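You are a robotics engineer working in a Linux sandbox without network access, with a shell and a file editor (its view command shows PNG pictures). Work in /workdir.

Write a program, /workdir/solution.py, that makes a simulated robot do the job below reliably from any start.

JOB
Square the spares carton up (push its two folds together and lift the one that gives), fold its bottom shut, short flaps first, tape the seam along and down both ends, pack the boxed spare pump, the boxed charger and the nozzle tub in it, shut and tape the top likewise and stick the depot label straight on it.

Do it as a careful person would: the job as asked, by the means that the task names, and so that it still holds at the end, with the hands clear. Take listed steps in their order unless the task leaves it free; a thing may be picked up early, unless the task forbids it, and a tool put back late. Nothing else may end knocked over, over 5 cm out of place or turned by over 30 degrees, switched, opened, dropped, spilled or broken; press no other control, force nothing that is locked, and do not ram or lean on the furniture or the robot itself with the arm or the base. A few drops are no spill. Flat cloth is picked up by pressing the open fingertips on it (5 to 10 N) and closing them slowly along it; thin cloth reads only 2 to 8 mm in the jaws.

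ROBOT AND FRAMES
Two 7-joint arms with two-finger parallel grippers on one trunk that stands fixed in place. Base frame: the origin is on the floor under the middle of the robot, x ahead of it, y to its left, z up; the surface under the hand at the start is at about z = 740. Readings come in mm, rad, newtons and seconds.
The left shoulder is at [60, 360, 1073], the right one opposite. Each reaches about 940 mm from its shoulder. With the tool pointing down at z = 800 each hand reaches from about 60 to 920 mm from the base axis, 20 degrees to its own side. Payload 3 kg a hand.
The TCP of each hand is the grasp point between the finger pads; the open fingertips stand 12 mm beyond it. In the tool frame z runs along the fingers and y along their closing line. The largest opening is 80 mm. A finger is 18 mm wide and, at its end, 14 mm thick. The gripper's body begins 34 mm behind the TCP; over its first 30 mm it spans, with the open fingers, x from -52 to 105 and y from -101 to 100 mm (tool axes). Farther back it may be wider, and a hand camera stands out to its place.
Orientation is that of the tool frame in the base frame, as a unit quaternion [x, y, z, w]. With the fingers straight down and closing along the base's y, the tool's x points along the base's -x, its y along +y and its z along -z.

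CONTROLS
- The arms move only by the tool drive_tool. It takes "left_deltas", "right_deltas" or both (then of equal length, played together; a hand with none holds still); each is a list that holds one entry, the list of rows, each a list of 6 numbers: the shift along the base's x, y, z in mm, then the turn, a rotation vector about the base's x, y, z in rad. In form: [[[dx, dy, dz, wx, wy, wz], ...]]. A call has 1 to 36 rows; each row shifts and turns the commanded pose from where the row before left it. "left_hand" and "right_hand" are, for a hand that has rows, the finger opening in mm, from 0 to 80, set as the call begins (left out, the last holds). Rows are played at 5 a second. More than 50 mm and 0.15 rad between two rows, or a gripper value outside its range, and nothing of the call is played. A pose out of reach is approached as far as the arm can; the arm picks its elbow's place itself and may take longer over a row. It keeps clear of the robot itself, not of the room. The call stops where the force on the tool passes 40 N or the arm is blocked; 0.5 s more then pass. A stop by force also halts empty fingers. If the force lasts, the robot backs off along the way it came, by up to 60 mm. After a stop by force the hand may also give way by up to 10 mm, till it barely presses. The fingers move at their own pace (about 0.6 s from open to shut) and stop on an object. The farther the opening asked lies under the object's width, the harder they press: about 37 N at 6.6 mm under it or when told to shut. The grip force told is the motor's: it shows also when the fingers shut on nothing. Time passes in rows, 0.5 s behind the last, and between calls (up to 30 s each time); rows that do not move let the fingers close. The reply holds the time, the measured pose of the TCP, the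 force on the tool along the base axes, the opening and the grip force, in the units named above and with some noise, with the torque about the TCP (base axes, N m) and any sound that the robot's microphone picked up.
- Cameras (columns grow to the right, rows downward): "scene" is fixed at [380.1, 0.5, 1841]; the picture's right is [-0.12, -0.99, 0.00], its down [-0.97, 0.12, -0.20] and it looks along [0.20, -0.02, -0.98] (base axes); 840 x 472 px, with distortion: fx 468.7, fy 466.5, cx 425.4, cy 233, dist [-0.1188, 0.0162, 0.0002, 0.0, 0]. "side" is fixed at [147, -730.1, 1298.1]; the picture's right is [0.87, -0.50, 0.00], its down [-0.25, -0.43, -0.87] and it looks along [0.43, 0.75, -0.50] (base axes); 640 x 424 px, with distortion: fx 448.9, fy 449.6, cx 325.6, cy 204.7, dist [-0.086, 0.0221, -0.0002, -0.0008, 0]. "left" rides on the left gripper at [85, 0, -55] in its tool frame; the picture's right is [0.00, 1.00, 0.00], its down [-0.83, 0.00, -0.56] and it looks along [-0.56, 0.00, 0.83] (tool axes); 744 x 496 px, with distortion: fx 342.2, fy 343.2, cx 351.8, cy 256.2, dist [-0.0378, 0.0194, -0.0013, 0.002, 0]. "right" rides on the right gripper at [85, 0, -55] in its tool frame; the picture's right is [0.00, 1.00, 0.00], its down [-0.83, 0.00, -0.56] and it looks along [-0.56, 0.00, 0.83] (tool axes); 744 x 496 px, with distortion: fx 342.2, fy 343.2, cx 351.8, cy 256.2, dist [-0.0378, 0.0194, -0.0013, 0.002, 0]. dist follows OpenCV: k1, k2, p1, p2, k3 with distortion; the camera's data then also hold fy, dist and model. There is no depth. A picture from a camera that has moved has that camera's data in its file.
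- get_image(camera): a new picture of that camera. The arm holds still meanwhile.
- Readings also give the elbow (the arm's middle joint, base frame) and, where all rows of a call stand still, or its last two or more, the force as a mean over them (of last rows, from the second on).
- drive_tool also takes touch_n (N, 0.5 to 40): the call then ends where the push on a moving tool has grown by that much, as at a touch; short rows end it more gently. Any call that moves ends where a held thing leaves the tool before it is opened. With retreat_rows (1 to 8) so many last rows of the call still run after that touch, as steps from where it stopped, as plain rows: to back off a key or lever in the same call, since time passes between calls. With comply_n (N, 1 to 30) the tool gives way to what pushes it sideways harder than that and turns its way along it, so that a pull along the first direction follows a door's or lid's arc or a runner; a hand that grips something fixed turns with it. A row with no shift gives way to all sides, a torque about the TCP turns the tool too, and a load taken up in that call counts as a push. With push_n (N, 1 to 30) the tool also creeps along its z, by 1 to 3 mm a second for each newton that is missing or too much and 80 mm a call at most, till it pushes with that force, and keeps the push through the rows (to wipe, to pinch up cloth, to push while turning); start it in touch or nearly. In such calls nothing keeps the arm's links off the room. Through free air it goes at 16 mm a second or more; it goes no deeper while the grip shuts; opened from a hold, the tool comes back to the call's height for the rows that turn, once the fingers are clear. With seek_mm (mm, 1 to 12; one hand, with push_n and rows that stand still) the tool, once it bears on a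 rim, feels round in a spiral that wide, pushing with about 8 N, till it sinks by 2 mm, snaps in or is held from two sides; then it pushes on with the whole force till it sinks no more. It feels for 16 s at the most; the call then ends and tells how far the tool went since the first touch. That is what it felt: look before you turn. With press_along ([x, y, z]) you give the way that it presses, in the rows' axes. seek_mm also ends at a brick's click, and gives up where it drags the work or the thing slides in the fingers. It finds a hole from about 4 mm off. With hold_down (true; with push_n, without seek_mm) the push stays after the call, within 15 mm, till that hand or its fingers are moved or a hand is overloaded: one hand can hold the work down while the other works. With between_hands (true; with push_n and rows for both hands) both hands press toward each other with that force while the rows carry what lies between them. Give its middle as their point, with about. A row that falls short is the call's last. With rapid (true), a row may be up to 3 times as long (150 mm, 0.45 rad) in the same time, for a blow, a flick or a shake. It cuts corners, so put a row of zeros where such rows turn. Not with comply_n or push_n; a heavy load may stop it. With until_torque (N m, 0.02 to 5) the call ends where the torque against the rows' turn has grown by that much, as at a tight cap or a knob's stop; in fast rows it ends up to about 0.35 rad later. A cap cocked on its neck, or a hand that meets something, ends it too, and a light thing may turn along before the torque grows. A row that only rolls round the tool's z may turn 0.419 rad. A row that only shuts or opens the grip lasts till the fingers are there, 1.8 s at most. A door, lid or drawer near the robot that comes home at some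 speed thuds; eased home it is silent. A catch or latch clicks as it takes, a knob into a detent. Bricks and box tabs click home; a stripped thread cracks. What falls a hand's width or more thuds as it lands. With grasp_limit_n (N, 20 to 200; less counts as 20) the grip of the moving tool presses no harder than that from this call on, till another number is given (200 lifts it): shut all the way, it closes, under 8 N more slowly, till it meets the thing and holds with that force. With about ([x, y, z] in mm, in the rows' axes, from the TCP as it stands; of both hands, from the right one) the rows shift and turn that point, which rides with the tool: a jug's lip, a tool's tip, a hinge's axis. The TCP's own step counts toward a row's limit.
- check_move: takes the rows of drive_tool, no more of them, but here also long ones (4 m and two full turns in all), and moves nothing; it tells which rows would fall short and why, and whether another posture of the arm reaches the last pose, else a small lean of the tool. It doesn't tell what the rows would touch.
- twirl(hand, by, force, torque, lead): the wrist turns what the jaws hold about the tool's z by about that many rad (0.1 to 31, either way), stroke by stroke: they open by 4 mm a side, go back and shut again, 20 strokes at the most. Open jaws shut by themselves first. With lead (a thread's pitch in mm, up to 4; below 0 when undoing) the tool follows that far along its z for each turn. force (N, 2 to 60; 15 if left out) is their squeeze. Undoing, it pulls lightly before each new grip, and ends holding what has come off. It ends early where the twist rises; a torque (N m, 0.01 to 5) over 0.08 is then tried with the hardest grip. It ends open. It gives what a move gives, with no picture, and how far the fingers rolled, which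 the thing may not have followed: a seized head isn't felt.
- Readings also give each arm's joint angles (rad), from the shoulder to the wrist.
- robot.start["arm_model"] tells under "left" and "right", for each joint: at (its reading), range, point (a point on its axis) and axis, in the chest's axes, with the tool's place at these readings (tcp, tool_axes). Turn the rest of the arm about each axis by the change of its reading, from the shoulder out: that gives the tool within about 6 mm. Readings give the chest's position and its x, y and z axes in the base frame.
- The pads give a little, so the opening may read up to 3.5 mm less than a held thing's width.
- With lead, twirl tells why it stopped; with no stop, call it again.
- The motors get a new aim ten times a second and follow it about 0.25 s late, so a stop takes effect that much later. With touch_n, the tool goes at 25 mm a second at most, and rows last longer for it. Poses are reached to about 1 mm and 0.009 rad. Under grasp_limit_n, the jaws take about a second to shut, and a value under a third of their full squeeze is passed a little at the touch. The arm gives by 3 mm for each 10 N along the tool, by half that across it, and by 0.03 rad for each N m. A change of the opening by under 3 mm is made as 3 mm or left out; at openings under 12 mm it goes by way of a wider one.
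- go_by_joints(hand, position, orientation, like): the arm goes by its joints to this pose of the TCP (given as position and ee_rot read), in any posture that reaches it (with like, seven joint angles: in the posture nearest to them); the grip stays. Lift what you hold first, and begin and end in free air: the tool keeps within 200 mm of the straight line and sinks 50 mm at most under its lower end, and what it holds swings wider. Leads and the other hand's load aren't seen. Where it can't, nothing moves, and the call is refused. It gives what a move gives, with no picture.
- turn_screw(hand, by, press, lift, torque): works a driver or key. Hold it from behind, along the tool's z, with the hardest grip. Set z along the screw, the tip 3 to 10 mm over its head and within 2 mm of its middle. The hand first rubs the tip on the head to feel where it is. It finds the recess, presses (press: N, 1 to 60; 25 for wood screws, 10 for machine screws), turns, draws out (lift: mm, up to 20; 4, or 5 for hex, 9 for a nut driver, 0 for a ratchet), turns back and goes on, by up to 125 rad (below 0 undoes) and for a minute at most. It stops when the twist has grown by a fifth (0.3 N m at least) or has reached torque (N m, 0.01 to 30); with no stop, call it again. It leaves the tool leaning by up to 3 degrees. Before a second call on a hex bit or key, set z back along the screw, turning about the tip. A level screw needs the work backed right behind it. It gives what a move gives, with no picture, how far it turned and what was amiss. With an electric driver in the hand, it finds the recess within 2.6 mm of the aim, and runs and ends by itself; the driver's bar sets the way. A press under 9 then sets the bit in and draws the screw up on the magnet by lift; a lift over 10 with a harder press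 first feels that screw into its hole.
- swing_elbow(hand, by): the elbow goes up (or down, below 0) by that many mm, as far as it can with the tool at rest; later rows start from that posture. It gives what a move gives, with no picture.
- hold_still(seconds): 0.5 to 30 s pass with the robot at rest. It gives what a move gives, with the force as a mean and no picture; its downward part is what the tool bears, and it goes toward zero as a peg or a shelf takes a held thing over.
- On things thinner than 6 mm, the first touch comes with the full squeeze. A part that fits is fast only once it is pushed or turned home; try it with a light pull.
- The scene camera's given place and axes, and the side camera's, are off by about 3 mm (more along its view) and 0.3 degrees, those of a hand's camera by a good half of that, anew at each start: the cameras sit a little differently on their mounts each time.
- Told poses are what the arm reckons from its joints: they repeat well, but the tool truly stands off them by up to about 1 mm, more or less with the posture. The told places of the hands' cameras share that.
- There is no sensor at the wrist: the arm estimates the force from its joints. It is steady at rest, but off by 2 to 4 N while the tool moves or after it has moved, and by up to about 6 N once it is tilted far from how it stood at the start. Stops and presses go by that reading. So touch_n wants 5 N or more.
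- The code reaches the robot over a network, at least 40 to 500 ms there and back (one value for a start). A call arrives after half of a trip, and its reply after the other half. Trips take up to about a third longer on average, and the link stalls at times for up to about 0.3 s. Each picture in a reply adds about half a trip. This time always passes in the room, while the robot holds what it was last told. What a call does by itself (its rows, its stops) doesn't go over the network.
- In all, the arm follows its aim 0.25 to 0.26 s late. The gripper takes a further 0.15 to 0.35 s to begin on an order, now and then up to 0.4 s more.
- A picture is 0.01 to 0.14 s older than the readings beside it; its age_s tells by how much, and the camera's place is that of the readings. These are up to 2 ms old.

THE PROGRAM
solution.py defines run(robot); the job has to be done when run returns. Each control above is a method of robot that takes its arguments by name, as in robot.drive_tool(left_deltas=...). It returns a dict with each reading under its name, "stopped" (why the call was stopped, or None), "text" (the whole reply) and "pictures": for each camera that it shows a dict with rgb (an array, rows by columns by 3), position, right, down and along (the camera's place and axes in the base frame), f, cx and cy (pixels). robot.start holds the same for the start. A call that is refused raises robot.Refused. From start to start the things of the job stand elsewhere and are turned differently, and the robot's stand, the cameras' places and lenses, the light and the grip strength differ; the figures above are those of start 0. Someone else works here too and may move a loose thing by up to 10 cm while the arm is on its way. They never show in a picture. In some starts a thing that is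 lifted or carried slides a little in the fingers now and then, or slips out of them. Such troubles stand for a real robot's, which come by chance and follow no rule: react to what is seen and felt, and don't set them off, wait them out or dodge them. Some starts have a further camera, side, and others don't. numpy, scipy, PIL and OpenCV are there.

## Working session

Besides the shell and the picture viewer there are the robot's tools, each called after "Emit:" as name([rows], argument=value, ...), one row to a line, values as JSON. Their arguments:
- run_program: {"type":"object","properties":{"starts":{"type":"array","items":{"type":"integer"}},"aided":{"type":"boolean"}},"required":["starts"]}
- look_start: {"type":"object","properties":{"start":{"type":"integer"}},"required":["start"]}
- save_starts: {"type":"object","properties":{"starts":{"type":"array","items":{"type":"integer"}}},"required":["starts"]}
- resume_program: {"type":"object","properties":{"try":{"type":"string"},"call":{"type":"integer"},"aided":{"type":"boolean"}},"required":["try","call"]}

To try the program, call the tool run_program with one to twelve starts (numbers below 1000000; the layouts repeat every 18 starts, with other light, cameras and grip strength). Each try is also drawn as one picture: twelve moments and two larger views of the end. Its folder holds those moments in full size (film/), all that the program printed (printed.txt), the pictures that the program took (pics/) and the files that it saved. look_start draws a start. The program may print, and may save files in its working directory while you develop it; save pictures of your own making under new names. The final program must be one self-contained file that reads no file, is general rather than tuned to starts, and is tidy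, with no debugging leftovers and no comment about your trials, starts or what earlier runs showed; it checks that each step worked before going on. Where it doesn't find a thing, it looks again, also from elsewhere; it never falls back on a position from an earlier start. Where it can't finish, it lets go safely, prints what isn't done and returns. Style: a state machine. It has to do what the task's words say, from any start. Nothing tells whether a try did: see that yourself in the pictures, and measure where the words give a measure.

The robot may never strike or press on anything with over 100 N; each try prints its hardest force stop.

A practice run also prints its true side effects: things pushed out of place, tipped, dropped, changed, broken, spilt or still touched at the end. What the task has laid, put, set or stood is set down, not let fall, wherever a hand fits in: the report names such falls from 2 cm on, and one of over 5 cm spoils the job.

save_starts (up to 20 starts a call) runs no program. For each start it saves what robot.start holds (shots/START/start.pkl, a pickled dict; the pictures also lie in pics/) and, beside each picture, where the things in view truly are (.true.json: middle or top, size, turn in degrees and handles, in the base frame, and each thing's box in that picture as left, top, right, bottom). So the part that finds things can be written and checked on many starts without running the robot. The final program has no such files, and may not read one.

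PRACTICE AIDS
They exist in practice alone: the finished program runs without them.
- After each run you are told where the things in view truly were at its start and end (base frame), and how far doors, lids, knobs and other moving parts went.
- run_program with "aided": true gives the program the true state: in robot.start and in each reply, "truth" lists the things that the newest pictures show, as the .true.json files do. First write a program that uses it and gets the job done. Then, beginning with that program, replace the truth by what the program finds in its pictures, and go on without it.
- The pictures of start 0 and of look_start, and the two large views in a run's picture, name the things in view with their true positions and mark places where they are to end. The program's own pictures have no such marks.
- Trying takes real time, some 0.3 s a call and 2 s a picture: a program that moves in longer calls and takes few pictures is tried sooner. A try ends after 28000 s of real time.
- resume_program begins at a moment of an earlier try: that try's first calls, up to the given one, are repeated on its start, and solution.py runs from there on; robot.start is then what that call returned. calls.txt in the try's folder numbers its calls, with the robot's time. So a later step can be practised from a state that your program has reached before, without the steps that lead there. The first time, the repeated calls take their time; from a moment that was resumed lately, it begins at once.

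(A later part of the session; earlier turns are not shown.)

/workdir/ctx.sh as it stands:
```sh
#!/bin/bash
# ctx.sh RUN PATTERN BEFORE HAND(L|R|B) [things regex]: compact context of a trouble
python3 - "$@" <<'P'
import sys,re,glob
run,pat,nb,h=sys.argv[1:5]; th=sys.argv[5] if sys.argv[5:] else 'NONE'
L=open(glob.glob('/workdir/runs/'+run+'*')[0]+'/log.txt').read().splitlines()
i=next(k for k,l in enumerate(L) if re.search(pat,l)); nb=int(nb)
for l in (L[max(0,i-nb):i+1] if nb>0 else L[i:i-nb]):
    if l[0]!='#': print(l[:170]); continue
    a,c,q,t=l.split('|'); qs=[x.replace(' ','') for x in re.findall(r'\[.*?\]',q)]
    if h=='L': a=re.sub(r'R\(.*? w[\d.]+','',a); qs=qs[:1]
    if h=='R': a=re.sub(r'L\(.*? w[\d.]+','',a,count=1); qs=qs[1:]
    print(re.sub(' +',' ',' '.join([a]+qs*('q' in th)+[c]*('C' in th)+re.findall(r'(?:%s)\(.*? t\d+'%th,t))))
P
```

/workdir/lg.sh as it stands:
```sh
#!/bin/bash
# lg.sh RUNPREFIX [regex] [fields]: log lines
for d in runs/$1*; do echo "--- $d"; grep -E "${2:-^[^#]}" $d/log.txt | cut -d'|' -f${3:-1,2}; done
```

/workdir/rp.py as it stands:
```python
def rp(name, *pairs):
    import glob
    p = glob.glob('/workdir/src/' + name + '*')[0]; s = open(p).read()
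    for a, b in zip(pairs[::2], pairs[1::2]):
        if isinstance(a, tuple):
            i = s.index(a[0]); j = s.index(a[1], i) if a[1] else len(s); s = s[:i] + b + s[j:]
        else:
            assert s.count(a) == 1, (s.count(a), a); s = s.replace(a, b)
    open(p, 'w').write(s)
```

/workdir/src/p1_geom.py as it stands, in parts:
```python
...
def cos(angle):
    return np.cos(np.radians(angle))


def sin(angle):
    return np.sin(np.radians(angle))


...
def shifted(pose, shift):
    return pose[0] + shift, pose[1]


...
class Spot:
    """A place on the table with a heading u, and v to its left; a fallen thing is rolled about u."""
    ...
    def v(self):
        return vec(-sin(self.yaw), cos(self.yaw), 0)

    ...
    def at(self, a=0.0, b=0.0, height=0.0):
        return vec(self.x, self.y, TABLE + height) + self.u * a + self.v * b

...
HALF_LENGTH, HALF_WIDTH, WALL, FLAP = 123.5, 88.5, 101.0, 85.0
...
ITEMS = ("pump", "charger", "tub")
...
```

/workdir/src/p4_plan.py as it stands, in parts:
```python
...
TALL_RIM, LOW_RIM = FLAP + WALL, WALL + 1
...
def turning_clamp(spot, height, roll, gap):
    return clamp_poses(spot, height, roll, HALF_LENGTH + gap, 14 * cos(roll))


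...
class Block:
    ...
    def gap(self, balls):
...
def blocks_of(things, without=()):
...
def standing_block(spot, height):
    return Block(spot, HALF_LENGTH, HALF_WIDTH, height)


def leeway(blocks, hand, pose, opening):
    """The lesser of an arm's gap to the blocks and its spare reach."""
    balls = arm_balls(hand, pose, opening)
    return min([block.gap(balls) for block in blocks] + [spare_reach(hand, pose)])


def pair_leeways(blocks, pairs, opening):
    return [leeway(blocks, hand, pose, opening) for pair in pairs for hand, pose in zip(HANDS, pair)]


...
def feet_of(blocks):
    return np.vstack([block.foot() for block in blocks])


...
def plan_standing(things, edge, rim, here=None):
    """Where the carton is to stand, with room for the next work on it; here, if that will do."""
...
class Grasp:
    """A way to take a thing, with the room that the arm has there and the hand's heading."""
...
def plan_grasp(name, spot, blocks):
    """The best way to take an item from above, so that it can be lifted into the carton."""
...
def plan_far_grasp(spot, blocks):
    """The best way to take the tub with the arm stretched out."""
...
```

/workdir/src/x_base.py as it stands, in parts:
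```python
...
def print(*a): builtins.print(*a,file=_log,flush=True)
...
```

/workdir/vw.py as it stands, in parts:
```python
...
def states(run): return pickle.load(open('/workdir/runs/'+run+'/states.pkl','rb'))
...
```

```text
Trouble in FETCH_TUB: stopped in row 4 (right hand): the arm was blocked (forearm on something outside); the commanded pose is now the measured one
Trouble in FETCH_TUB: stopped in row 4 (right hand): the arm was blocked (forearm on something outside); the commanded pose is now the measured one
Trouble in FETCH_TUB: stopped in row 4 (right hand): the arm was blocked (forearm on something outside); the commanded pose is now the measured one
Trouble in FETCH_TUB: stopped in row 4 (right hand): the arm was blocked (forearm on something outside); the commanded pose is now the measured one
Not done: pack the tub, fold the top, tape the top, stick the label on

start 108: the program ran to its end; ended at 931 s after 425 calls; force stops 1, the hardest at 40 N; side effects: none; picture: runs/074_start108/film.png
truly, at the start (base frame, mm): spares carton middle [527.0, -31.0, 742.0], turned -82.0 degrees; boxed spare pump middle [510.0, 163.0, 763.0], turned -160.0 degrees; spares carton inside top [483.0, -37.0, 828.0], turned -82.0 degrees; boxed charger middle [476.0, 336.0, 759.0], turned 66.0 degrees; nozzle tub middle [757.0, -254.0, 759.0], turned -135.0 degrees; depot label middle [693.0, 227.0, 815.0], turned -57.0 degrees; spares carton back wall middle [549.0, -199.0, 752.0], turned to 178.0 degrees (shut 90.0, open 0.0); spares carton back bottom flap middle [456.0, -212.0, 752.0], turned to 0.0 degrees (shut 90.0, open 0.0); spares carton right wall middle [554.0, -234.0, 745.0], turned to 2.0 degrees (shut 90.0, open 0.0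); spares carton right bottom flap middle [465.0, -246.0, 745.0], turned to -0.0 degrees (shut 90.0, open 0.0); spares carton back top flap middle [642.0, -187.0, 752.0], turned to 0.0 degrees (shut 90.0, open 0.0); spares carton right top flap middle [643.0, -222.0, 745.0], turned to -0.0 degrees (shut 90.0, open 0.0); label feeder middle [714.0, 241.0, 777.0], turned -57.0 degrees; spares carton front bottom flap middle [434.0, -44.0, 742.0], turned to 0.0 degrees (shut 90.0, open 0.0); spares carton left wall middle [522.0, 4.0, 749.0], turned to 2.0 degrees (shut 90.0, open 0.0); red tape gun middle [604.0, -450.0, 769.0], turned 3.0 degrees
truly, at the end (base frame, mm): spares carton middle [588.0, -109.0, 792.0], turned -68.0 degrees; boxed spare pump middle [559.0, -219.0, 770.0], turned -161.0 degrees; spares carton inside top [507.0, -141.0, 748.0], turned -68.0 degrees; boxed charger middle [491.0, -51.0, 766.0], turned 26.0 degrees; nozzle tub middle [523.0, -138.0, 762.0], turned -112.0 degrees; depot label middle [547.0, -130.0, 845.0], turned -158.0 degrees; spares carton left top flap middle [478.0, -68.0, 839.0], turned to 89.9 degrees (shut 90.0, open 0.0); red tape gun middle [608.0, -446.0, 769.0], turned 4.0 degrees; spares carton right top flap middle [537.0, -214.0, 839.0], turned to 89.9 degrees (shut 90.0, open 0.0); spares carton left wall middle [462.0, -28.0, 792.0], turned to 89.9 degrees (shut 90.0, open 0.0); spares carton right wall middle [553.0, -254.0, 792.0], turned to 89.9 degrees (shut 90.0, open 0.0); spares carton front top flap middle [548.0, -125.0, 843.0], turned to 90.2 degrees (shut 90.0, open 0.0); spares carton back top flap middle [467.0, -158.0, 843.0], turned to 90.1 degrees (shut 90.0, open 0.0); spares carton left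 bottom flap middle [478.0, -68.0, 745.0], turned to 89.7 degrees (shut 90.0, open 0.0); spares carton right bottom flap middle [537.0, -214.0, 745.0], turned to 89.7 degrees (shut 90.0, open 0.0); spares carton back wall middle [427.0, -174.0, 792.0], turned to 90.1 degrees (shut 90.0, open 0.0)
truly, parts that move: spares carton back wall turns from 90 (shut) to 0 (open) degrees: 178 at the start, 50 to 178 on the way, 90.1 at the end; spares carton back bottom flap turns from 90 (shut) to 0 (open) degrees: 0 at the start, -2.3 to 90.3 on the way, 90 at the end; spares carton right wall turns from 90 (shut) to 0 (open) degrees: 2 at the start, 2 to 130 on the way, 89.9 at the end; spares carton right bottom flap turns from 90 (shut) to 0 (open) degrees: -0 at the start, -0.1 to 101.5 on the way, 89.7 at the end; spares carton back top flap turns from 90 (shut) to 0 (open) degrees: 0 at the start, 0 to 90.3 on the way, 90.1 at the end; spares carton right top flap turns from 90 (shut) to 0 (open) degrees: -0 at the start, -0.1 to 99.7 on the way, 89.9 at the end; spares carton front bottom flap turns from 90 (shut) to 0 (open) degrees: 0 at the start, 0 to 90.3 on the way, 90 at the end; spares carton left wall turns from 90 (shut) to 0 (open) degrees: 2 at the start, 2 to 130 on the way, 89.9 at the end
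Trouble in SQUARE_UP: stopped in row 17 (left hand): the force on the tool passed its limit at 40 N (the readings are from after the stop); the commanded pose is now the measured one
Trouble in PACK: the charger slipped out of the left hand

start 109: the program ran to its end; ended at 909 s after 402 calls; force stops 0; side effects: none; picture: runs/074_start109/film.png
truly, at the start (base frame, mm): spares carton middle [561.0, -194.0, 742.0], turned -91.0 degrees; boxed spare pump middle [461.0, 114.0, 763.0], turned -61.0 degrees; spares carton inside top [516.0, -193.0, 828.0], turned -91.0 degrees; boxed charger middle [592.0, 45.0, 759.0], turned -126.0 degrees; nozzle tub middle [777.0, -110.0, 759.0], turned 144.0 degrees; depot label middle [770.0, 47.0, 815.0], turned -66.0 degrees; label feeder middle [793.0, 58.0, 777.0], turned -66.0 degrees; spares carton back bottom flap middle [464.0, -362.0, 752.0], turned to 0.0 degrees (shut 90.0, open 0.0); spares carton back wall middle [558.0, -363.0, 752.0], turned to 178.0 degrees (shut 90.0, open 0.0); spares carton right bottom flap middle [468.0, -397.0, 745.0], turned to -0.0 degrees (shut 90.0, open 0.0); spares carton right wall middle [558.0, -399.0, 745.0], turned to 2.0 degrees (shut 90.0, open 0.0); spares carton back top flap middle [652.0, -365.0, 752.0], turned to 0.0 degrees (shut 90.0, open 0.0); label roll middle [908.0, 256.0, 778.0], turned -91.0 degrees; spares carton front bottom flap middle [467.0, -192.0, 742.0], turned to 0.0 degrees (shut 90.0, open 0.0); spares carton left top flap middle [651.0, -160.0, 749.0], turned to 0.0 degrees (shut 90.0, open 0.0); spares carton right top flap middle [648.0, -400.0, 745.0], turned to -0.0 degrees (shut 90.0, open 0.0)
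truly, at the end (base frame, mm): spares carton middle [586.0, -197.0, 792.0], turned -68.0 degrees; boxed spare pump middle [557.0, -305.0, 770.0], turned 17.0 degrees; spares carton inside top [505.0, -229.0, 748.0], turned -68.0 degrees; boxed charger middle [488.0, -138.0, 766.0], turned -154.0 degrees; nozzle tub middle [522.0, -225.0, 762.0], turned 126.0 degrees; depot label middle [546.0, -214.0, 845.0], turned -158.0 degrees; spares carton left top flap middle [476.0, -156.0, 839.0], turned to 90.0 degrees (shut 90.0, open 0.0); spares carton right top flap middle [535.0, -302.0, 839.0], turned to 90.0 degrees (shut 90.0, open 0.0); spares carton left wall middle [460.0, -116.0, 792.0], turned to 89.8 degrees (shut 90.0, open 0.0); spares carton right wall middle [551.0, -342.0, 792.0], turned to 89.8 degrees (shut 90.0, open 0.0); red tape gun middle [638.0, -570.0, 769.0], turned 26.0 degrees; spares carton front top flap middle [546.0, -213.0, 843.0], turned to 90.3 degrees (shut 90.0, open 0.0); spares carton back top flap middle [465.0, -246.0, 843.0], turned to 90.2 degrees (shut 90.0, open 0.0); spares carton left bottom flap middle [476.0, -156.0, 745.0], turned to 89.7 degrees (shut 90.0, open 0.0); spares carton right bottom flap middle [535.0, -302.0, 745.0], turned to 89.7 degrees (shut 90.0, open 0.0); spares carton back wall middle [425.0, -262.0, 792.0], turned to 90.2 degrees (shut 90.0, open 0.0)
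truly, parts that move: spares carton back bottom flap turns from 90 (shut) to 0 (open) degrees: 0 at the start, -2.4 to 90.3 on the way, 90 at the end; spares carton back wall turns from 90 (shut) to 0 (open) degrees: 178 at the start, 50.2 to 178 on the way, 90.2 at the end; spares carton right bottom flap turns from 90 (shut) to 0 (open) degrees: -0 at the start, -0 to 101.2 on the way, 89.7 at the end; spares carton right wall turns from 90 (shut) to 0 (open) degrees: 2 at the start, 2 to 129.8 on the way, 89.8 at the end; spares carton back top flap turns from 90 (shut) to 0 (open) degrees: 0 at the start, 0 to 90.3 on the way, 90.2 at the end; spares carton front bottom flap turns from 90 (shut) to 0 (open) degrees: 0 at the start, 0 to 90.3 on the way, 90 at the end; spares carton left top flap turns from 90 (shut) to 0 (open) degrees: 0 at the start, 0 to 98.7 on the way, 90 at the end; spares carton right top flap turns from 90 (shut) to 0 (open) degrees: -0 at the start, -0 to 101 on the way, 90 at the end
Trouble in PACK: the fingers missed the charger

start 110: the program ran to its end; ended at 1116 s after 478 calls; force stops 0; side effects: none; picture: runs/074_start110/film.png
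truly, at the start (base frame, mm): spares carton middle [610.0, -65.0, 742.0], turned -90.0 degrees; boxed spare pump middle [562.0, 158.0, 763.0], turned -128.0 degrees; spares carton inside top [565.0, -65.0, 828.0], turned -90.0 degrees; boxed charger middle [599.0, 303.0, 759.0], turned -70.0 degrees; nozzle tub middle [787.0, -53.0, 759.0], turned 13.0 degrees; depot label middle [740.0, 185.0, 815.0], turned -90.0 degrees; spares carton back top flap middle [704.0, -235.0, 752.0], turned to 0.0 degrees (shut 90.0, open 0.0); spares carton back wall middle [610.0, -235.0, 752.0], turned to 178.0 degrees (shut 90.0, open 0.0); spares carton front top flap middle [704.0, -65.0, 742.0], turned to 0.0 degrees (shut 90.0, open 0.0); spares carton back bottom flap middle [516.0, -235.0, 752.0], turned to 0.0 degrees (shut 90.0, open 0.0); spares carton left top flap middle [700.0, -30.0, 749.0], turned to 0.0 degrees (shut 90.0, open 0.0); spares carton left wall middle [610.0, -30.0, 749.0], turned to 2.0 degrees (shut 90.0, open 0.0); spares carton front bottom flap middle [516.0, -65.0, 742.0], turned to 0.0 degrees (shut 90.0, open 0.0); spares carton left bottom flap middle [520.0, -30.0, 749.0], turned to 0.0 degrees (shut 90.0, open 0.0); leaflet middle [989.0, -150.0, 873.0], turned -90.0 degrees; red tape gun middle [639.0, -506.0, 769.0], turned 10.0 degrees
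truly, at the end (base frame, mm): spares carton middle [638.0, -119.0, 792.0], turned -68.0 degrees; boxed spare pump middle [607.0, -229.0, 770.0], turned -162.0 degrees; spares carton inside top [558.0, -151.0, 748.0], turned -68.0 degrees; boxed charger middle [538.0, -60.0, 766.0], turned 27.0 degrees; nozzle tub middle [571.0, -146.0, 762.0], turned -124.0 degrees; depot label middle [595.0, -139.0, 845.0], turned -158.0 degrees; spares carton left top flap middle [528.0, -78.0, 839.0], turned to 90.0 degrees (shut 90.0, open 0.0); spares carton right top flap middle [587.0, -224.0, 839.0], turned to 90.0 degrees (shut 90.0, open 0.0); spares carton left wall middle [512.0, -38.0, 792.0], turned to 89.8 degrees (shut 90.0, open 0.0); spares carton right wall middle [603.0, -265.0, 792.0], turned to 89.8 degrees (shut 90.0, open 0.0); red tape gun middle [644.0, -505.0, 769.0], turned 11.0 degrees; spares carton back top flap middle [517.0, -168.0, 843.0], turned to 90.2 degrees (shut 90.0, open 0.0); spares carton front top flap middle [598.0, -135.0, 843.0], turned to 90.2 degrees (shut 90.0, open 0.0); spares carton left bottom flap middle [528.0, -78.0, 745.0], turned to 89.7 degrees (shut 90.0, open 0.0); spares carton back wall middle [477.0, -184.0, 792.0], turned to 90.2 degrees (shut 90.0, open 0.0); spares carton back bottom flap middle [517.0, -168.0, 742.0], turned to 90.0 degrees (shut 90.0, open 0.0)
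truly, parts that move: spares carton back top flap turns from 90 (shut) to 0 (open) degrees: 0 at the start, 0 to 90.3 on the way, 90.2 at the end; spares carton back wall turns from 90 (shut) to 0 (open) degrees: 178 at the start, 50.2 to 178 on the way, 90.2 at the end; spares carton front top flap turns from 90 (shut) to 0 (open) degrees: 0 at the start, -3.3 to 90.3 on the way, 90.2 at the end; spares carton back bottom flap turns from 90 (shut) to 0 (open) degrees: 0 at the start, -2.1 to 90.3 on the way, 90 at the end; spares carton left top flap turns from 90 (shut) to 0 (open) degrees: 0 at the start, 0 to 99.7 on the way, 90 at the end; spares carton left wall turns from 90 (shut) to 0 (open) degrees: 2 at the start, 2 to 129.8 on the way, 89.8 at the end; spares carton front bottom flap turns from 90 (shut) to 0 (open) degrees: 0 at the start, 0 to 90.3 on the way, 90 at the end; spares carton left bottom flap turns from 90 (shut) to 0 (open) degrees: 0 at the start, 0 to 100.3 on the way, 89.7 at the end
Trouble in PACK: the pump slipped out of the left hand
Trouble in TAKE_GUN: the gun slipped out of the right hand
Trouble in RESTORE_GUN: the gun slipped out of the right hand
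Trouble in CHECK_TAPE: go_by_joints was refused: it found no way there; nothing moved

start 111: the program ran to its end; ended at 990 s after 376 calls; force stops 0; side effects: none; picture: runs/074_start111/film.png
truly, at the start (base frame, mm): spares carton middle [579.0, -118.0, 742.0], turned -64.0 degrees; boxed spare pump middle [487.0, 130.0, 763.0], turned -142.0 degrees; spares carton inside top [539.0, -138.0, 828.0], turned -64.0 degrees; boxed charger middle [709.0, 242.0, 759.0], turned -141.0 degrees; nozzle tub middle [833.0, -87.0, 759.0], turned -158.0 degrees; depot label middle [745.0, 87.0, 815.0], turned -75.0 degrees; spares carton back bottom flap middle [570.0, -312.0, 752.0], turned to 0.0 degrees (shut 90.0, open 0.0); spares carton back wall middle [655.0, -271.0, 752.0], turned to 178.0 degrees (shut 90.0, open 0.0); spares carton right bottom flap middle [590.0, -342.0, 745.0], turned to -0.0 degrees (shut 90.0, open 0.0); spares carton back top flap middle [739.0, -229.0, 752.0], turned to 0.0 degrees (shut 90.0, open 0.0); spares carton front bottom flap middle [495.0, -160.0, 742.0], turned to 0.0 degrees (shut 90.0, open 0.0); spares carton left bottom flap middle [483.0, -127.0, 749.0], turned to 0.0 degrees (shut 90.0, open 0.0); spares carton left wall middle [563.0, -87.0, 749.0], turned to 2.0 degrees (shut 90.0, open 0.0); spares carton front top flap middle [663.0, -77.0, 742.0], turned to 0.0 degrees (shut 90.0, open 0.0); red tape gun middle [700.0, -512.0, 769.0], turned 32.0 degrees; spares carton left top flap middle [644.0, -47.0, 749.0], turned to 0.0 degrees (shut 90.0, open 0.0)
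truly, at the end (base frame, mm): spares carton middle [637.0, -138.0, 792.0], turned -68.0 degrees; boxed spare pump middle [605.0, -247.0, 770.0], turned -163.0 degrees; spares carton inside top [557.0, -170.0, 748.0], turned -68.0 degrees; boxed charger middle [523.0, -95.0, 766.0], turned -139.0 degrees; nozzle tub middle [573.0, -163.0, 762.0], turned 104.0 degrees; depot label middle [600.0, -154.0, 845.0], turned -158.0 degrees; spares carton left top flap middle [528.0, -97.0, 839.0], turned to 90.0 degrees (shut 90.0, open 0.0); spares carton right top flap middle [586.0, -244.0, 839.0], turned to 90.0 degrees (shut 90.0, open 0.0); spares carton left wall middle [511.0, -58.0, 792.0], turned to 89.4 degrees (shut 90.0, open 0.0); spares carton right wall middle [602.0, -284.0, 792.0], turned to 89.4 degrees (shut 90.0, open 0.0); red tape gun middle [703.0, -511.0, 769.0], turned 33.0 degrees; spares carton front top flap middle [597.0, -154.0, 843.0], turned to 90.2 degrees (shut 90.0, open 0.0); spares carton back top flap middle [517.0, -188.0, 843.0], turned to 90.2 degrees (shut 90.0, open 0.0); spares carton left bottom flap middle [528.0, -97.0, 745.0], turned to 89.7 degrees (shut 90.0, open 0.0); spares carton right bottom flap middle [586.0, -244.0, 745.0], turned to 89.7 degrees (shut 90.0, open 0.0); spares carton back wall middle [476.0, -204.0, 792.0], turned to 90.6 degrees (shut 90.0, open 0.0)
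truly, parts that move: spares carton back bottom flap turns from 90 (shut) to 0 (open) degrees: 0 at the start, -2.5 to 90.3 on the way, 90 at the end; spares carton back wall turns from 90 (shut) to 0 (open) degrees: 178 at the start, 46.6 to 178 on the way, 90.6 at the end; spares carton right bottom flap turns from 90 (shut) to 0 (open) degrees: -0 at the start, -0 to 100.1 on the way, 89.7 at the end; spares carton back top flap turns from 90 (shut) to 0 (open) degrees: 0 at the start, -5.8 to 90.3 on the way, 90.2 at the end; spares carton front bottom flap turns from 90 (shut) to 0 (open) degrees: 0 at the start, 0 to 90.3 on the way, 90 at the end; spares carton left bottom flap turns from 90 (shut) to 0 (open) degrees: 0 at the start, 0 to 99.3 on the way, 89.7 at the end; spares carton left wall turns from 90 (shut) to 0 (open) degrees: 2 at the start, 2 to 133.4 on the way, 89.4 at the end; spares carton front top flap turns from 90 (shut) to 0 (open) degrees: 0 at the start, -5.1 to 90.3 on the way, 90.2 at the end
```

```bash
cd /workdir && ./ctx.sh 074_start100 'TROUBLE return_gun the gun slipped' 22 R 'C|gun' | cut -c1-200 | sed -E 's/ (btf|fbf|lbf|rbf|bbf|ltf|rtf|lw)=[0-9]+//g'; echo; ./ctx.sh 074_start100 'TROUBLE place' 8 R 'gun' | cut -c1-200
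```

```text
#399 939s begin_strip:8 R(637,-358,1009) f(1,-2,-6) w22.8 g(-2,5,0) heard: rip C(639,-138,792) y-68 t90 ftf=90 gun(637,-368,963) y116 t89
#400 945s begin_strip:9 R(608,-285,1042) f(0,-3,-1) w22.8 g(-2,4,1) heard: rip C(639,-138,792) y-68 t90 ftf=90 gun(613,-309,1002) y-73 t89
#401 949s begin_strip:11 R(584,-225,1043) f(0,-1,4) w22.0 g(-2,2,1) heard: rip, rip C(639,-138,792) y-68 t90 ftf=90 gun(590,-251,1006) y-71 t89
#402 954s tape:14 R(584,-225,1043) f(0,0,4) w22.0 g(-2,2,1) C(639,-138,792) y-68 t90 ftf=90 gun(590,-251,1006) y-70 t90
#403 962s tape:15 R(466,74,963) f(0,0,1) w22.0 g(-2,2,0) heard: rip, rip, rip, rip, rip C(639,-138,792) y-68 t90 ftf=90 gun(480,30,961) y-69 t90
#404 964s tape:17 R(465,73,962) f(0,0,-2) w22.0 g(-2,3,0) C(639,-138,792) y-68 t90 ftf=90 gun(479,29,961) y-69 t90
#405 972s tape:19 R(465,73,962) f(-2,0,0) w22.0 g(-1,3,0) C(639,-138,792) y-68 t90 ftf=90 gun(479,29,961) y-69 t90
#406 974s tape:21 R(465,73,962) f(-2,0,-1) w22.0 g(-1,3,0) C(639,-138,792) y-68 t90 ftf=90 gun(479,29,961) y-69 t90
#407 977s roll:2 R(456,98,947) f(-1,1,-3) w22.0 g(-1,1,1) C(639,-138,792) y-68 t90 ftf=90 gun(469,54,942) y-69 t90
#408 979s press_roller:3 R(456,98,947) f(0,0,-4) w22.0 g(-1,1,1) C(639,-138,792) y-68 t90 ftf=90 gun(469,54,942) y-69 t90
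#409 980s press_roller:7 R(456,95,948) f(1,2,-4) w22.0 g(-1,2,0) C(639,-138,792) y-68 t90 ftf=90 gun(470,51,943) y-69 t90
#410 982s press_roller:7 R(457,94,948) f(-3,3,-3) w22.0 g(-1,2,0) C(639,-138,792) y-68 t90 ftf=90 gun(471,50,943) y-69 t90
#411 983s press_roller:7 R(457,93,948) f(-4,5,-2) w22.0 g(-1,2,0) heard: rip C(639,-138,792) y-68 t90 ftf=90 gun(471,49,943) y-69 t90
#412 984s press_roller:7 R(457,92,948) f(-4,9,-2) w22.0 g(-1,2,0) C(639,-138,792) y-68 t90 ftf=90 gun(471,48,943) y-69 t90
#413 987s roll:2 R(458,92,916) f(-3,6,-2) w22.0 g(-1,2,0) heard: rip, rip C(639,-138,792) y-68 t90 ftf=90 gun(472,48,911) y-69 t90
#414 990s roll:2 R(474,51,955) f(-1,5,-6) w22.0 g(-1,1,1) C(639,-138,792) y-68 t90 ftf=90 gun(486,11,935) y-69 t89
#415 991s roll:2 R(478,41,963) f(-3,6,-6) w22.0 g(-1,2,0) heard: snap C(639,-138,792) y-68 t90 ftf=90 gun(490,2,940) y-69 t89
#416 994s tape:25 R(442,131,934) f(0,-1,-5) w22.0 g(-1,1,0) C(639,-138,792) y-68 t90 ftf=90 gun(456,88,923) y-69 t90
#417 1001s uncross:2 R(443,130,934) f(-2,0,-5) w22.0 g(0,1,0) C(639,-138,792) y-68 t90 ftf=90 gun(457,87,923) y-69 t90
== 35 return_gun call 417 grip 30.6
#418 1008s return_gun:9 R(660,-412,1077) f(-2,1,0) w0.0 heard: thud C(639,-137,792) y-68 t90 ftf=90 gun(727,-517,789) y114 t90
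!STOP stopped in row 30 (right hand): the held thing left the tool; the commanded pose is now the measured one
!TROUBLE return_gun the gun slipped out of the right hand

#433 1035s sight_standing:4 R(639,-370,1164) f(0,0,0) w79.8 
#434 1038s sight_standing:4 R(656,-413,1004) f(0,2,-1) w79.8 gun(727,-517,789) y114 t90
#435 1039s sight_standing:5 R(656,-413,1004) f(-1,3,0) w79.8 gun(727,-517,789) y114 t90
  >437 fit_standing carton S(558.2,-170.7,-68.2) [90.  90.  86.4] ('(639,-137,792)', -68.0, 90) 0.2s
== 37 place call 437 grip 0.0
  >437 plan_standing  S(528.0,-215.0,-80.0) 1.7s
#438 1044s place:5 R(617,-315,855) f(-1,1,1) w63.8 gun(710,-478,814) y113 t90
!STOP stopped in row 10 (right hand): the force on the tool passed its limit at 84 N (the readings are from after the stop); the commanded pose is now the m
!TROUBLE place stopped in row 10 (right hand): the force on the tool passed its limit at 84 N (the readings are from after the stop); the commanded pose is now the m
```

```bash
cd /workdir && ./ctx.sh 074_start107 'TROUBLE fetch_tub' 16 R 'q|tub' | cut -c1-200; ./lg.sh 074_start107 'plan_standing|plan_far|plan_tub|find_thing tub|TROUBLE' 1 | head -22 | cut -c1-120
```

```text
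#269 673s sight_standing:5 R(658,-419,1054) f(4,3,-1) w79.9 [-0.9,0.86,0.78,1.33,0.5,1.86,1.05] tub(870,-64,759) y78 t0
  >271 fit_standing carton S(562.2,-177.2,-68.6) [-2.4  1.3  1.9] ('(642,-144,792)', -69.0, 90) 0.3s
== 24 place call 271 grip 0.0
  >271 plan_standing  S(562.2,-177.2,-68.6) 1.1s
== 25 pack call 271 grip 0.0
== 26 fetch_tub call 271 grip 0.0
#272 677s raise_hand:3 R(658,-419,1054) f(4,2,-1) w79.9 [-0.9,0.86,0.78,1.33,0.5,1.86,1.05] tub(870,-64,759) y78 t0
#273 678s raise_hand:3 R(658,-419,1054) f(4,2,-1) w79.9 [-0.9,0.86,0.78,1.33,0.5,1.86,1.05] tub(870,-64,759) y78 t0
  >273 plan_far_grasp  G(right (860,-62,768) gap 0 yaw 0) 0.3s
#274 682s park:1 R(658,-419,1054) f(2,2,0) w79.9 [-0.9,0.86,0.77,1.33,0.5,1.86,1.05] tub(870,-64,759) y78 t0
#275 688s hover:3 R(683,-127,1006) f(1,0,2) w79.9 [0.39,0.26,-0.04,2.06,-0.64,0.37,-2.15] tub(870,-64,759) y78 t0
#276 690s hover:4 R(822,-59,877) f(1,-1,1) w72.0 [0.4,0.91,-0.02,1.34,-0.55,0.45,-2.22] tub(870,-64,759) y78 t0
  >277 find_thing tub S(869.7,-62.4,0.0) ('(870,-64,759)', 78.0, 0) 0.0s
  >277 plan_tub_spot  S(769.7,-62.4,0.0) 0.8s
#278 693s fetch_tub:24 R(833,-55,874) f(-1,0,0) w72.0 [0.4,0.95,-0.02,1.28,-0.55,0.44,-2.21] tub(870,-64,759) y78 t0
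!STOP stopped in row 4 (right hand): the arm was blocked (forearm on something outside); the commanded pose is now the measured one
!TROUBLE fetch_tub stopped in row 4 (right hand): the arm was blocked (forearm on something outside); the commanded pose is now the measured one
--- runs/074_start107
  >4 find_thing tub S(879.7,-18.6,0.0) ('(878,-17,759)', 66.0, 0) 0.0s
  >14 plan_standing  S(558.0,-170.0,-68.0) 1.6s
  >16 plan_far_grasp  G(right (869,-21,768) gap 0 yaw 0) 0.3s
  >20 find_thing tub S(878.2,-15.6,0.0) ('(878,-17,759)', 66.0, 0) 0.0s
  >20 plan_tub_spot  S(778.2,-65.6,0.0) 1.0s
  >52 plan_standing  S(558.0,-185.0,-68.0) 3.2s
  >68 plan_standing  S(559.7,-187.0,-68.3) 3.1s
  >85 plan_standing  S(565.9,-191.2,-68.2) 3.2s
  >151 plan_standing  S(565.4,-191.1,-68.7) 3.1s
  >151 plan_standing  S(558.0,-170.0,-68.0) 1.4s
  >167 plan_standing  S(560.3,-172.9,-68.0) 1.5s
  >196 plan_standing  S(562.5,-177.5,-68.6) 1.3s
  >225 plan_standing  S(562.5,-177.9,-68.6) 1.2s
  >229 find_thing tub S(781.9,-60.4,0.0) ('(781,-62,759)', 65.0, 0) 0.0s
!TROUBLE pack the fingers missed the tub
  >248 plan_standing  S(562.8,-178.3,-68.5) 1.1s
  >252 find_thing tub S(870.6,-62.6,0.0) ('(870,-64,759)', 78.0, 0) 0.0s
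!TROUBLE pack go_by_joints was refused: it found no way there; nothing moved
  >271 plan_standing  S(562.2,-177.2,-68.6) 1.1s
  >273 plan_far_grasp  G(right (860,-62,768) gap 0 yaw 0) 0.3s
  >277 find_thing tub S(869.7,-62.4,0.0) ('(870,-64,759)', 78.0, 0) 0.0s
```

```bash
cd /workdir && ./ctx.sh 074_start101 'TROUBLE square_up' 9 B 'C' | cut -c1-200; echo; ./ctx.sh 074_start108 'TROUBLE square_up' 7 B 'C' | cut -c1-200; echo;  ./ctx.sh 074_start104 'TROUBLE take_gun stopped' 4 R 'gun' | cut -c1-200; cat tmp/k3.py | head -40
```

```text
#58 118s push_folds:13 L(526,-22,757) f(-2,3,6) w40.0 R(522,-376,900) f(0,-7,2) w40.0 C(523,-164,742) y-91 t0 lw=60 
#59 121s push_folds:14 L(525,-38,754) f(0,7,2) w40.0 R(521,-462,786) f(0,-6,2) w40.0 C(524,-167,742) y-90 t0 lw=12 
#60 122s push_folds:15 L(525,-41,754) f(0,1,0) w40.0 R(521,-474,785) f(0,-2,-1) w40.0 C(523,-170,742) y-90 t0 lw=11 
#61 124s sight_lying:1 L(525,-20,937) f(0,0,0) w79.9 R(521,-488,940) f(-1,0,0) w79.9 C(523,-170,742) y-90 t0 lw=11 
  >63 fit_lying carton S(524.0,-172.7,-90.4) 12.74 ('(523,-170,742)', -90.0, 0) 0.1s
#64 130s lift_fold:3 L(525,-42,811) f(-1,0,-1) w40.0 R(522,-435,856) f(-1,0,0) w79.9 C(523,-170,742) y-90 t0 lw=11 
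#65 132s lift_fold:5 L(525,-42,760) f(-7,6,16) w39.4 R(521,-436,792) f(-1,-2,0) w79.9 C(523,-170,742) y-90 t0 lw=10 
#66 139s lift_fold:6 L(528,1,757) f(-1,2,0) w40.0 R(524,-274,931) f(-2,-4,5) w79.9 C(524,-162,742) y-90 t0 lw=80 
!STOP stopped in row 30 (right hand): the force on the tool passed its limit at 40 N (the readings are from after the stop); the commanded pose is now the m
!TROUBLE square_up stopped in row 30 (right hand): the force on the tool passed its limit at 40 N (the readings are from after the stop); the commanded pose is now the m

#22 49s push_folds:15 L(479,51,753) f(1,1,0) w40.1 R(471,-380,785) f(-1,0,0) w40.1 C(476,-78,742) y-91 t0 lw=12 
#23 50s sight_lying:1 L(480,72,937) f(1,1,0) w79.9 R(472,-394,939) f(-2,1,0) w79.9 C(476,-78,742) y-91 t0 lw=12 
  >25 fit_lying carton S(476.9,-79.0,-90.9) 12.38 ('(476,-78,742)', -91.0, 0) 0.1s
#26 56s lift_fold:3 L(480,53,811) f(0,1,1) w40.1 R(473,-340,853) f(-2,-1,-2) w79.9 C(476,-78,742) y-91 t0 lw=12 
#27 57s lift_fold:5 L(480,54,753) f(0,1,1) w40.1 R(474,-339,789) f(-2,-1,0) w79.9 C(476,-78,742) y-91 t0 lw=12 
#28 61s lift_fold:6 L(480,54,753) f(0,2,0) w40.1 R(474,-272,878) f(-2,-4,2) w79.9 C(475,-77,743) y-91 t0 lw=48 
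!STOP stopped in row 17 (left hand): the force on the tool passed its limit at 40 N (the readings are from after the stop); the commanded pose is now the me
!TROUBLE square_up stopped in row 17 (left hand): the force on the tool passed its limit at 40 N (the readings are from after the stop); the commanded pose is now the me

#210 454s take_gun:14 R(551,-630,786) f(-1,-1,-5) w22.0 g(-1,2,-1) gun(590,-605,788) y11 t0
#211 462s take_gun:15 R(632,-545,983) f(0,-3,-6) w22.0 g(-1,2,-1) gun(619,-542,938) y89 t78
#212 466s take_gun:15 R(627,-515,1004) f(-1,-2,0) w30.6 g(156,18,-5) gun(627,-533,802) y80 t90
!STOP stopped in row 12 (right hand): the force on the tool passed its limit at 40 N (the readings are from after the stop); the commanded pose is now the m
!TROUBLE take_gun stopped in row 12 (right hand): the force on the tool passed its limit at 40 N (the readings are from after the stop); the commanded pose is now the m
from vw import *
seen=set()
for d in sorted(glob.glob('runs/06[4-9]*')+glob.glob('runs/07*'))[::-1]:
    k=int(d.split('start')[1])%18
    try: S=states(d[5:])
    except: continue
    s=[s for s in S if s['name']=='stand_up']
    if k in seen or not s: continue
    seen.add(k); j=s[0]['job']; th={n:Spot(*v[1:]) for n,v in j['things'].items()}
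    import vw; _c=crowding; rec={}
    t=time.time(); g=plan_standing(th,j['edge'],TALL_RIM)
    bl=blocks_of(th); pairs=[h for gap in (-7,18) for h in (stood_clamp(g,gap),turning_clamp(g,111,-180,gap))]
    old=[s for s in S if s['name']=='fold']
    print(k,'%.0f %.0f %.0f'%(g.x,g.y,g.yaw),'old',old and np.round(old[0]['job']['carton'][1:4]),'lee %.0f'%min(pair_leeways(bl,pairs,60)),'fore %.0f'%forearm_distance((crossed_pose(g,0,0,178,-8),taping_pose(g,-140,170,118))),'%.0f'%forearm_distance((crossed_pose(g,0,0,178,-8),taping_pose(g,-140,128,118))),'play %.0f'%wrist_play(g,TALL_RIM),'feet %.0f'%standing_block(g,200).gap(feet_of(bl)))
```

```bash
cd /workdir && cat > tmp/k5.py <<'P'
from vw import *
def dec(v): return Spot(*v[1:])
n=0
for d in sorted(glob.glob('runs/06[4-9]*')+glob.glob('runs/07*')):
    try: S=states(d[5:])
    except: continue
    for s,t in zip(S,S[1:]):
        if s['name']=='place':
            n+=1
            if t['n']>s['n']:
                j=s['job']; th={n:dec(v) for n,v in j['things'].items()}; c=dec(j['carton']); g=dec(t['job']['carton'])
                pairs=[turning_clamp(c,j['rim']-26+up,0,gap) for up,gap in((40,18),(0,12),(0,-7))]
                print(d[5:],s['n'],j['to_do'][0][0],j.get('taken'),np.round([c.x,c.y,c.yaw,g.x,g.y,g.yaw]),'lee %.0f'%min(pair_leeways(blocks_of(th),pairs,64)),t['name'])
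print(n)
P
python3 tmp/k5.py | cut -c1-150 | awk '{print}' | sort -t'e' -k1,1 | tail -50
```

```text
071_start60 168 tape the bottom None [ 378.   27.  -96.  527. -232.  -68.] lee 88 take_gun
071_start61 249 pack the tub None [ 558. -186.  -68.  574.  -82.  -68.] lee 13 pack
071_start61 348 fold the top None [ 573.  -81.  -68.  558. -187.  -68.] lee 31 fold
071_start64 337 fold the top None [ 546. -179.  -81.  559. -173.  -68.] lee 20 fold
071_start67 338 fold the top None [ 531. -174.  -90.  558. -172.  -68.] lee 43 fold
071_start68 154 turn the carton over None [ 508. -264.  -68.  509. -265.  -68.] lee 91 turn_over
071_start68 262 fold the top None [ 525. -188.  -91.  538. -186.  -68.] lee 14 fold
071_start68 85 tape the bottom None [ 513. -261.  -68.  509. -263.  -68.] lee 91 take_gun
071_start69 231 pack the charger None [ 579. -172.  -80.  578. -156.  -90.] lee 24 pack
071_start69 307 fold the top None [ 579. -155.  -90.  607. -155.  -68.] lee 45 fold
073_start70 235 fold the top None [ 531. -173.  -91.  559. -172.  -68.] lee 20 fold
073_start71 273 fold the top None [ 574. -196.  -74.  559. -188.  -68.] lee 15 fold
073_start72 232 fold the top None [ 537. -169.  -90.  505. -156.  -68.] lee 16 fold
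073_start73 285 fold the top None [ 537. -199.  -80.  507. -229.  -68.] lee 21 fold
073_start73 340 tape the top gun [ 506. -229.  -68.  492. -244.  -80.] lee -3 restore_gun
073_start73 397 tape the top gun [ 493. -244.  -80.  493. -231.  -80.] lee 2 restore_gun
073_start73 496 tape the top None [ 493. -230.  -80.  507. -228.  -68.] lee 35 take_gun
073_start74 297 fold the top None [ 545. -172.  -81.  556. -157.  -68.] lee 20 fold
073_start76 233 fold the top None [ 480. -266.  -81.  541. -188.  -68.] lee 23 fold
073_start81 247 fold the top None [ 541. -173.  -91.  538. -187.  -68.] lee 48 fold
073_start83 107 tape the bottom None [ 563. -218.  -68.  559. -218.  -68.] lee 79 take_gun
073_start83 225 pack the charger None [ 530. -218.  -90.  528. -172.  -90.] lee 31 pack
073_start83 288 fold the top None [ 528. -172.  -90.  558. -186.  -68.] lee 43 fold
073_start84 286 fold the top None [ 543. -199.  -80.  555. -184.  -68.] lee 33 fold
074_start100 341 fold the top None [ 546. -179.  -81.  559. -172.  -68.] lee 18 fold
074_start100 437 tape the top gun [ 558. -171.  -68.  558. -171.  -68.] lee -34 recover
074_start100 460 tape the top gun [ 558. -171.  -68.  558. -171.  -68.] lee -34 recover
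074_start100 483 tape the top gun [ 558. -170.  -68.  558. -170.  -68.] lee -35 recover
074_start100 506 tape the top gun [ 558. -171.  -68.  558. -171.  -68.] lee -35 recover
074_start100 529 tape the top gun [ 558. -170.  -68.  558. -170.  -68.] lee -35 give_up
074_start101 130 tape the bottom None [ 563. -215.  -68.  559. -216.  -68.] lee 81 take_gun
074_start101 255 pack the charger None [ 529. -224.  -91.  528. -170.  -90.] lee 31 pack
074_start101 318 fold the top None [ 528. -171.  -90.  557. -186.  -68.] lee 45 fold
074_start102 250 fold the top None [ 544. -200.  -80.  558. -186.  -68.] lee 33 fold
074_start103 277 fold the top None [ 532. -174.  -90.  560. -173.  -68.] lee 44 fold
074_start104 119 tape the bottom None [ 514. -263.  -68.  510. -263.  -68.] lee 91 take_gun
074_start104 230 tape the bottom gun [ 509. -262.  -68.  494. -188.  -68.] lee 24 restore_gun
074_start104 284 tape the bottom None [ 494. -187.  -68.  509. -262.  -68.] lee 86 take_gun
074_start104 496 fold the top None [ 524. -187.  -90.  538. -187.  -68.] lee 14 fold
074_start105 218 pack the charger None [ 597. -144.  -68.  581. -111.  -90.] lee 14 pack
074_start105 294 fold the top None [ 582. -112.  -90.  610. -158.  -68.] lee 67 fold
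074_start105 68 fold the bottom None [ 596. -170.  -67.  596. -172.  -68.] lee 86 fold
074_start105 95 tape the bottom None [ 600. -173.  -67.  596. -173.  -68.] lee 82 take_gun
074_start106 243 fold the top None [ 533. -171.  -90.  560. -171.  -68.] lee 19 fold
074_start108 303 fold the top None [ 540. -173.  -90.  508. -144.  -68.] lee 16 fold
074_start108 91 tape the bottom None [ 543. -143.  -79.  540. -144.  -80.] lee 76 take_gun
074_start109 282 fold the top None [ 542. -207.  -81.  508. -234.  -68.] lee 19 fold
074_start110 269 fold the top None [ 528. -170.  -90.  558. -156.  -68.] lee 38 fold
074_start111 255 fold the top None [ 536. -173.  -91.  561. -173.  -68.] lee 58 fold
517
```

```bash
cd /workdir && python3 - <<'P'
from rp import rp
rp('p4','''                   for k, name in enumerate(ITEMS) if name in things]
    else:''','''                   for k, name in enumerate(ITEMS) if name in things]
        if here and errands[-1].gap < 4:
            errands[-1] = plan_far_grasp(things["tub"], blocks_of(things, ITEMS))
    else:''',
'''    blocks = blocks_of(things)
    feet = feet_of(blocks)
    packing =''','''    blocks = blocks_of(things)
    if here and min(pair_leeways(blocks, [turning_clamp(here, rim - 26, 0, 5)], 64)) < 0:
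        return here
    feet = feet_of(blocks)
    packing =''',
'''    """Where the carton is to stand, with room for the next work on it; here, if that will do."""
''','''    """Where the carton is to stand, with room for the next work on it.

    It stays here if that will do, or if the hands have no room to take hold of it.
    """
''',
'''                     Grasp(hand, pose)))
    return min(ways, key=lambda way: way[0])[1]


def plan_tub_spot''','''                     Grasp(hand, pose, gaps[0])))
    return min(ways, key=lambda way: way[0])[1]


def plan_tub_spot''')
P
cat > tmp/k6.py <<'P'
from vw import *
from multiprocessing import Pool
def dec(v): return Spot(*v[1:])
jobs={}
for d in sorted(glob.glob('runs/069*')+glob.glob('runs/07*')):
    try: S=states(d[5:])
    except: continue
    s=[s for s in S if s['name']=='pack' and s['job']['to_do'][0][0]=='pack the tub']
    if s: jobs[int(d.split('start')[1])%18]=s[0]['job']
def f(k):
    j=jobs[k]; th={n:dec(v) for n,v in j['things'].items()}; c0=dec(j['carton']); t0=th['tub']; out=[]
    for a in range(0,360,45):
        t=Spot(t0.x+90*cos(a),t0.y+90*sin(a)); th['tub']=t; c=c0
        bl=lambda c: blocks_of(th,['tub'])+[standing_block(c,LOW_RIM+FLAP)]
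        if min(b.gap(np.array([(*t.at(),25)])) for b in bl(c))<10: continue
        g=plan_grasp('tub',t,bl(c))
        if g.gap>=4: out.append('.'); continue
        fg=plan_far_grasp(t,bl(c)); o='(%d,%d) g%d far%d'%(t.x,t.y,g.gap,fg.gap)
        c=plan_standing(th,j['edge'],LOW_RIM,c); g=plan_grasp('tub',t,bl(c))
        if g.gap>=4: out.append('\n   '+o+' shift->direct'); continue
        fg=plan_far_grasp(t,bl(c)); sp=plan_tub_spot(t,bl(c),bl(c))
        out.append('\n   '+o+' shift(%d,%d,%d) g%d far%d %s'%(c.x,c.y,c.yaw,g.gap,fg.gap,fg.hand)+(' spot (%d,%d) lee %d'%(sp.x,sp.y,leeway(bl(c),fg.hand,shifted(fg.pose,sp.at()-t.at()),72)) if sp else ' nospot'))
    return '%d tub(%d,%d) C(%d,%d,%d) board %d '%(k,t0.x,t0.y,c0.x,c0.y,c0.yaw,th['board'].x)+' '.join(out)
with Pool(2) as p:
    for r in p.imap(f,sorted(jobs)): print(r)
P
time python3 tmp/k6.py
```

```text
0 tub(757,-255) C(540,-174,-90) board 833 
   (821,-191) g-14 far-5 shift(508,-80,-68) g-14 far12 right spot (771,-191) lee 0 . 
   (693,-191) g-9 far-28 shift->direct 
   (667,-255) g-26 far-40 shift->direct . . 
   (821,-318) g-14 far0 shift(538,-110,-90) g-14 far17 right spot (771,-318) lee 14
1 tub(752,-110) C(542,-206,-80) board 833 
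   (815,-46) g-24 far-13 shift(478,-80,-90) g-24 far-1 right spot (765,-96) lee -33 . 
   (662,-110) g-20 far-38 shift->direct 
   (688,-174) g-11 far-28 shift->direct . 
   (815,-174) g-12 far-12 shift(493,-80,-68) g-12 far13 right spot (765,-174) lee -9
2 tub(787,-53) C(529,-170,-90) board 883 
   (877,-53) g-58 far7 shift(528,-80,-90) g-58 far7 right spot (777,-53) lee -71 
   (850,9) g-50 far15 shift(529,-170,-90) g-50 far15 left spot (750,34) lee -9 . . . . . 
   (850,-117) g-23 far12 shift(528,-140,-90) g-23 far10 right spot (800,-117) lee -36
3 tub(782,-85) C(536,-172,-90) board 885 
   (872,-85) g-42 far7 shift(530,-80,-90) g-42 far13 right spot (797,-85) lee -57 
   (845,-21) g-41 far0 shift(530,-80,-90) g-41 far1 right spot (770,-71) lee -59 . 
   (692,-85) g-4 far-19 shift->direct . . 
   (845,-149) g-8 far14 shift(530,-155,-90) g-8 far14 right spot (795,-149) lee -17
4 tub(723,-48) C(480,-264,-81) board 835 
   (813,-48) g-24 far17 shift(510,-230,-80) g-24 far17 left spot (763,-48) lee 24 
   (786,15) g-4 far22 shift(540,-185,-90) g-4 far22 left spot (736,-34) lee -1 . . . . . 
   (786,-112) g1 far17 shift(480,-264,-81) g1 far17 right spot (761,-112) lee 20
5 tub(812,-375) C(529,-170,-90) board 885 
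   (876,-311) g-24 far13 shift(530,-140,-90) g-24 far14 right spot (801,-311) lee 12 . . . . . 
   (876,-438) g-24 far14 shift(529,-170,-90) g-24 far14 right spot (801,-438) lee 19
6 tub(774,-387) C(527,-231,-68) board 835 . . . . .
7 tub(741,-483) C(558,-186,-68) board 883 
   (831,-483) g0 far10 shift(558,-186,-68) g0 far10 right spot (781,-483) lee -6 . . .
8 tub(785,-78) C(559,-188,-68) board 883 
   (875,-78) g-48 far2 shift(528,-80,-90) g-48 far8 right spot (800,-103) lee -53 
   (849,-14) g-47 far1 shift(528,-80,-90) g-47 far3 right spot (799,-89) lee -29 . 
   (695,-78) g-1 far-11 shift->direct 
   (721,-141) g-1 far-11 shift->direct . 
   (849,-141) g-14 far-2 shift(528,-140,-90) g-14 far15 right spot (799,-141) lee -31
9 tub(809,-208) C(540,-173,-90) board 880 
   (873,-145) g-26 far4 shift(508,-80,-90) g-26 far13 right spot (798,-145) lee -46 . . . . . 
   (873,-272) g-24 far12 shift(538,-125,-68) g-24 far14 right spot (798,-272) lee 7
10 tub(811,-238) C(546,-179,-81) board 883 
   (874,-174) g-24 far3 shift(528,-155,-90) g-24 far14 right spot (799,-199) lee -54 . . 
   (721,-238) g1 far-27 shift->direct . . 
   (874,-301) g-24 far13 shift(558,-140,-68) g-24 far14 right spot (799,-326) lee 17
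11 tub(797,-239) C(528,-170,-90) board 883 
   (861,-175) g-24 far12 shift(543,-80,-68) g-24 far14 right spot (811,-200) lee 12 . . . . . 
   (861,-303) g-24 far10 shift(528,-125,-90) g-24 far24 right spot (811,-303) lee 20
12 tub(822,-250) C(544,-199,-80) board 891 
   (886,-186) g-29 far8 shift(528,-80,-90) g-29 far12 right spot (811,-186) lee -18 . . . . . 
   (886,-313) g-24 far11 shift(528,-155,-90) g-24 far12 right spot (786,-313) lee 0
13 tub(808,-137) C(531,-174,-90) board 885 
   (872,-73) g-46 far10 shift(530,-95,-90) g-46 far13 right spot (797,-73) lee -56 
   (808,-47) g-1 far9 shift(530,-260,-80) g-1 far23 right spot (783,-72) lee -6 . . . . 
   (872,-200) g-24 far12 shift(560,-80,-68) g-24 far15 right spot (797,-200) lee -6
14 tub(763,-92) C(524,-187,-90) board 840 
   (827,-28) g-24 far0 shift(523,-230,-68) g-24 far9 left spot (752,-78) lee -11 
   (699,-28) g0 far-13 shift->direct 
   (673,-92) g-4 far-24 shift->direct . . 
   (827,-156) g-24 far-1 shift(478,-155,-90) g-24 far14 right spot (777,-156) lee -30
15 tub(789,-259) C(581,-111,-89) board 935 
   (879,-259) g-11 far15 shift(580,-80,-90) g-11 far30 right spot (829,-259) lee 29 . . 
   (726,-195) g-9 far-26 shift->direct 
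   (699,-259) g3 far-14 shift->direct . . .
16 tub(803,-145) C(533,-172,-90) board 885 
   (867,-81) g-39 far9 shift(530,-80,-90) g-39 far14 right spot (792,-81) lee -57 . . . . . 
   (867,-209) g-24 far12 shift(560,-80,-68) g-24 far19 right spot (817,-209) lee 4
17 tub(780,-60) C(562,-177,-68) board 924 
   (870,-60) g-49 far6 shift(528,-95,-90) g-49 far15 right spot (795,-85) lee -54 
   (844,2) g-48 far3 shift(543,-80,-80) g-48 far0 right spot (744,-47) lee -53 . 
   (690,-60) g-7 far-16 shift->direct 
   (717,-124) g-6 far-15 shift->direct . 
   (844,-124) g-4 far12 shift(528,-170,-90) g-4 far27 right spot (819,-149) lee 5
real	0m57.285s
user	1m46.530s
sys	0m0.087s
```

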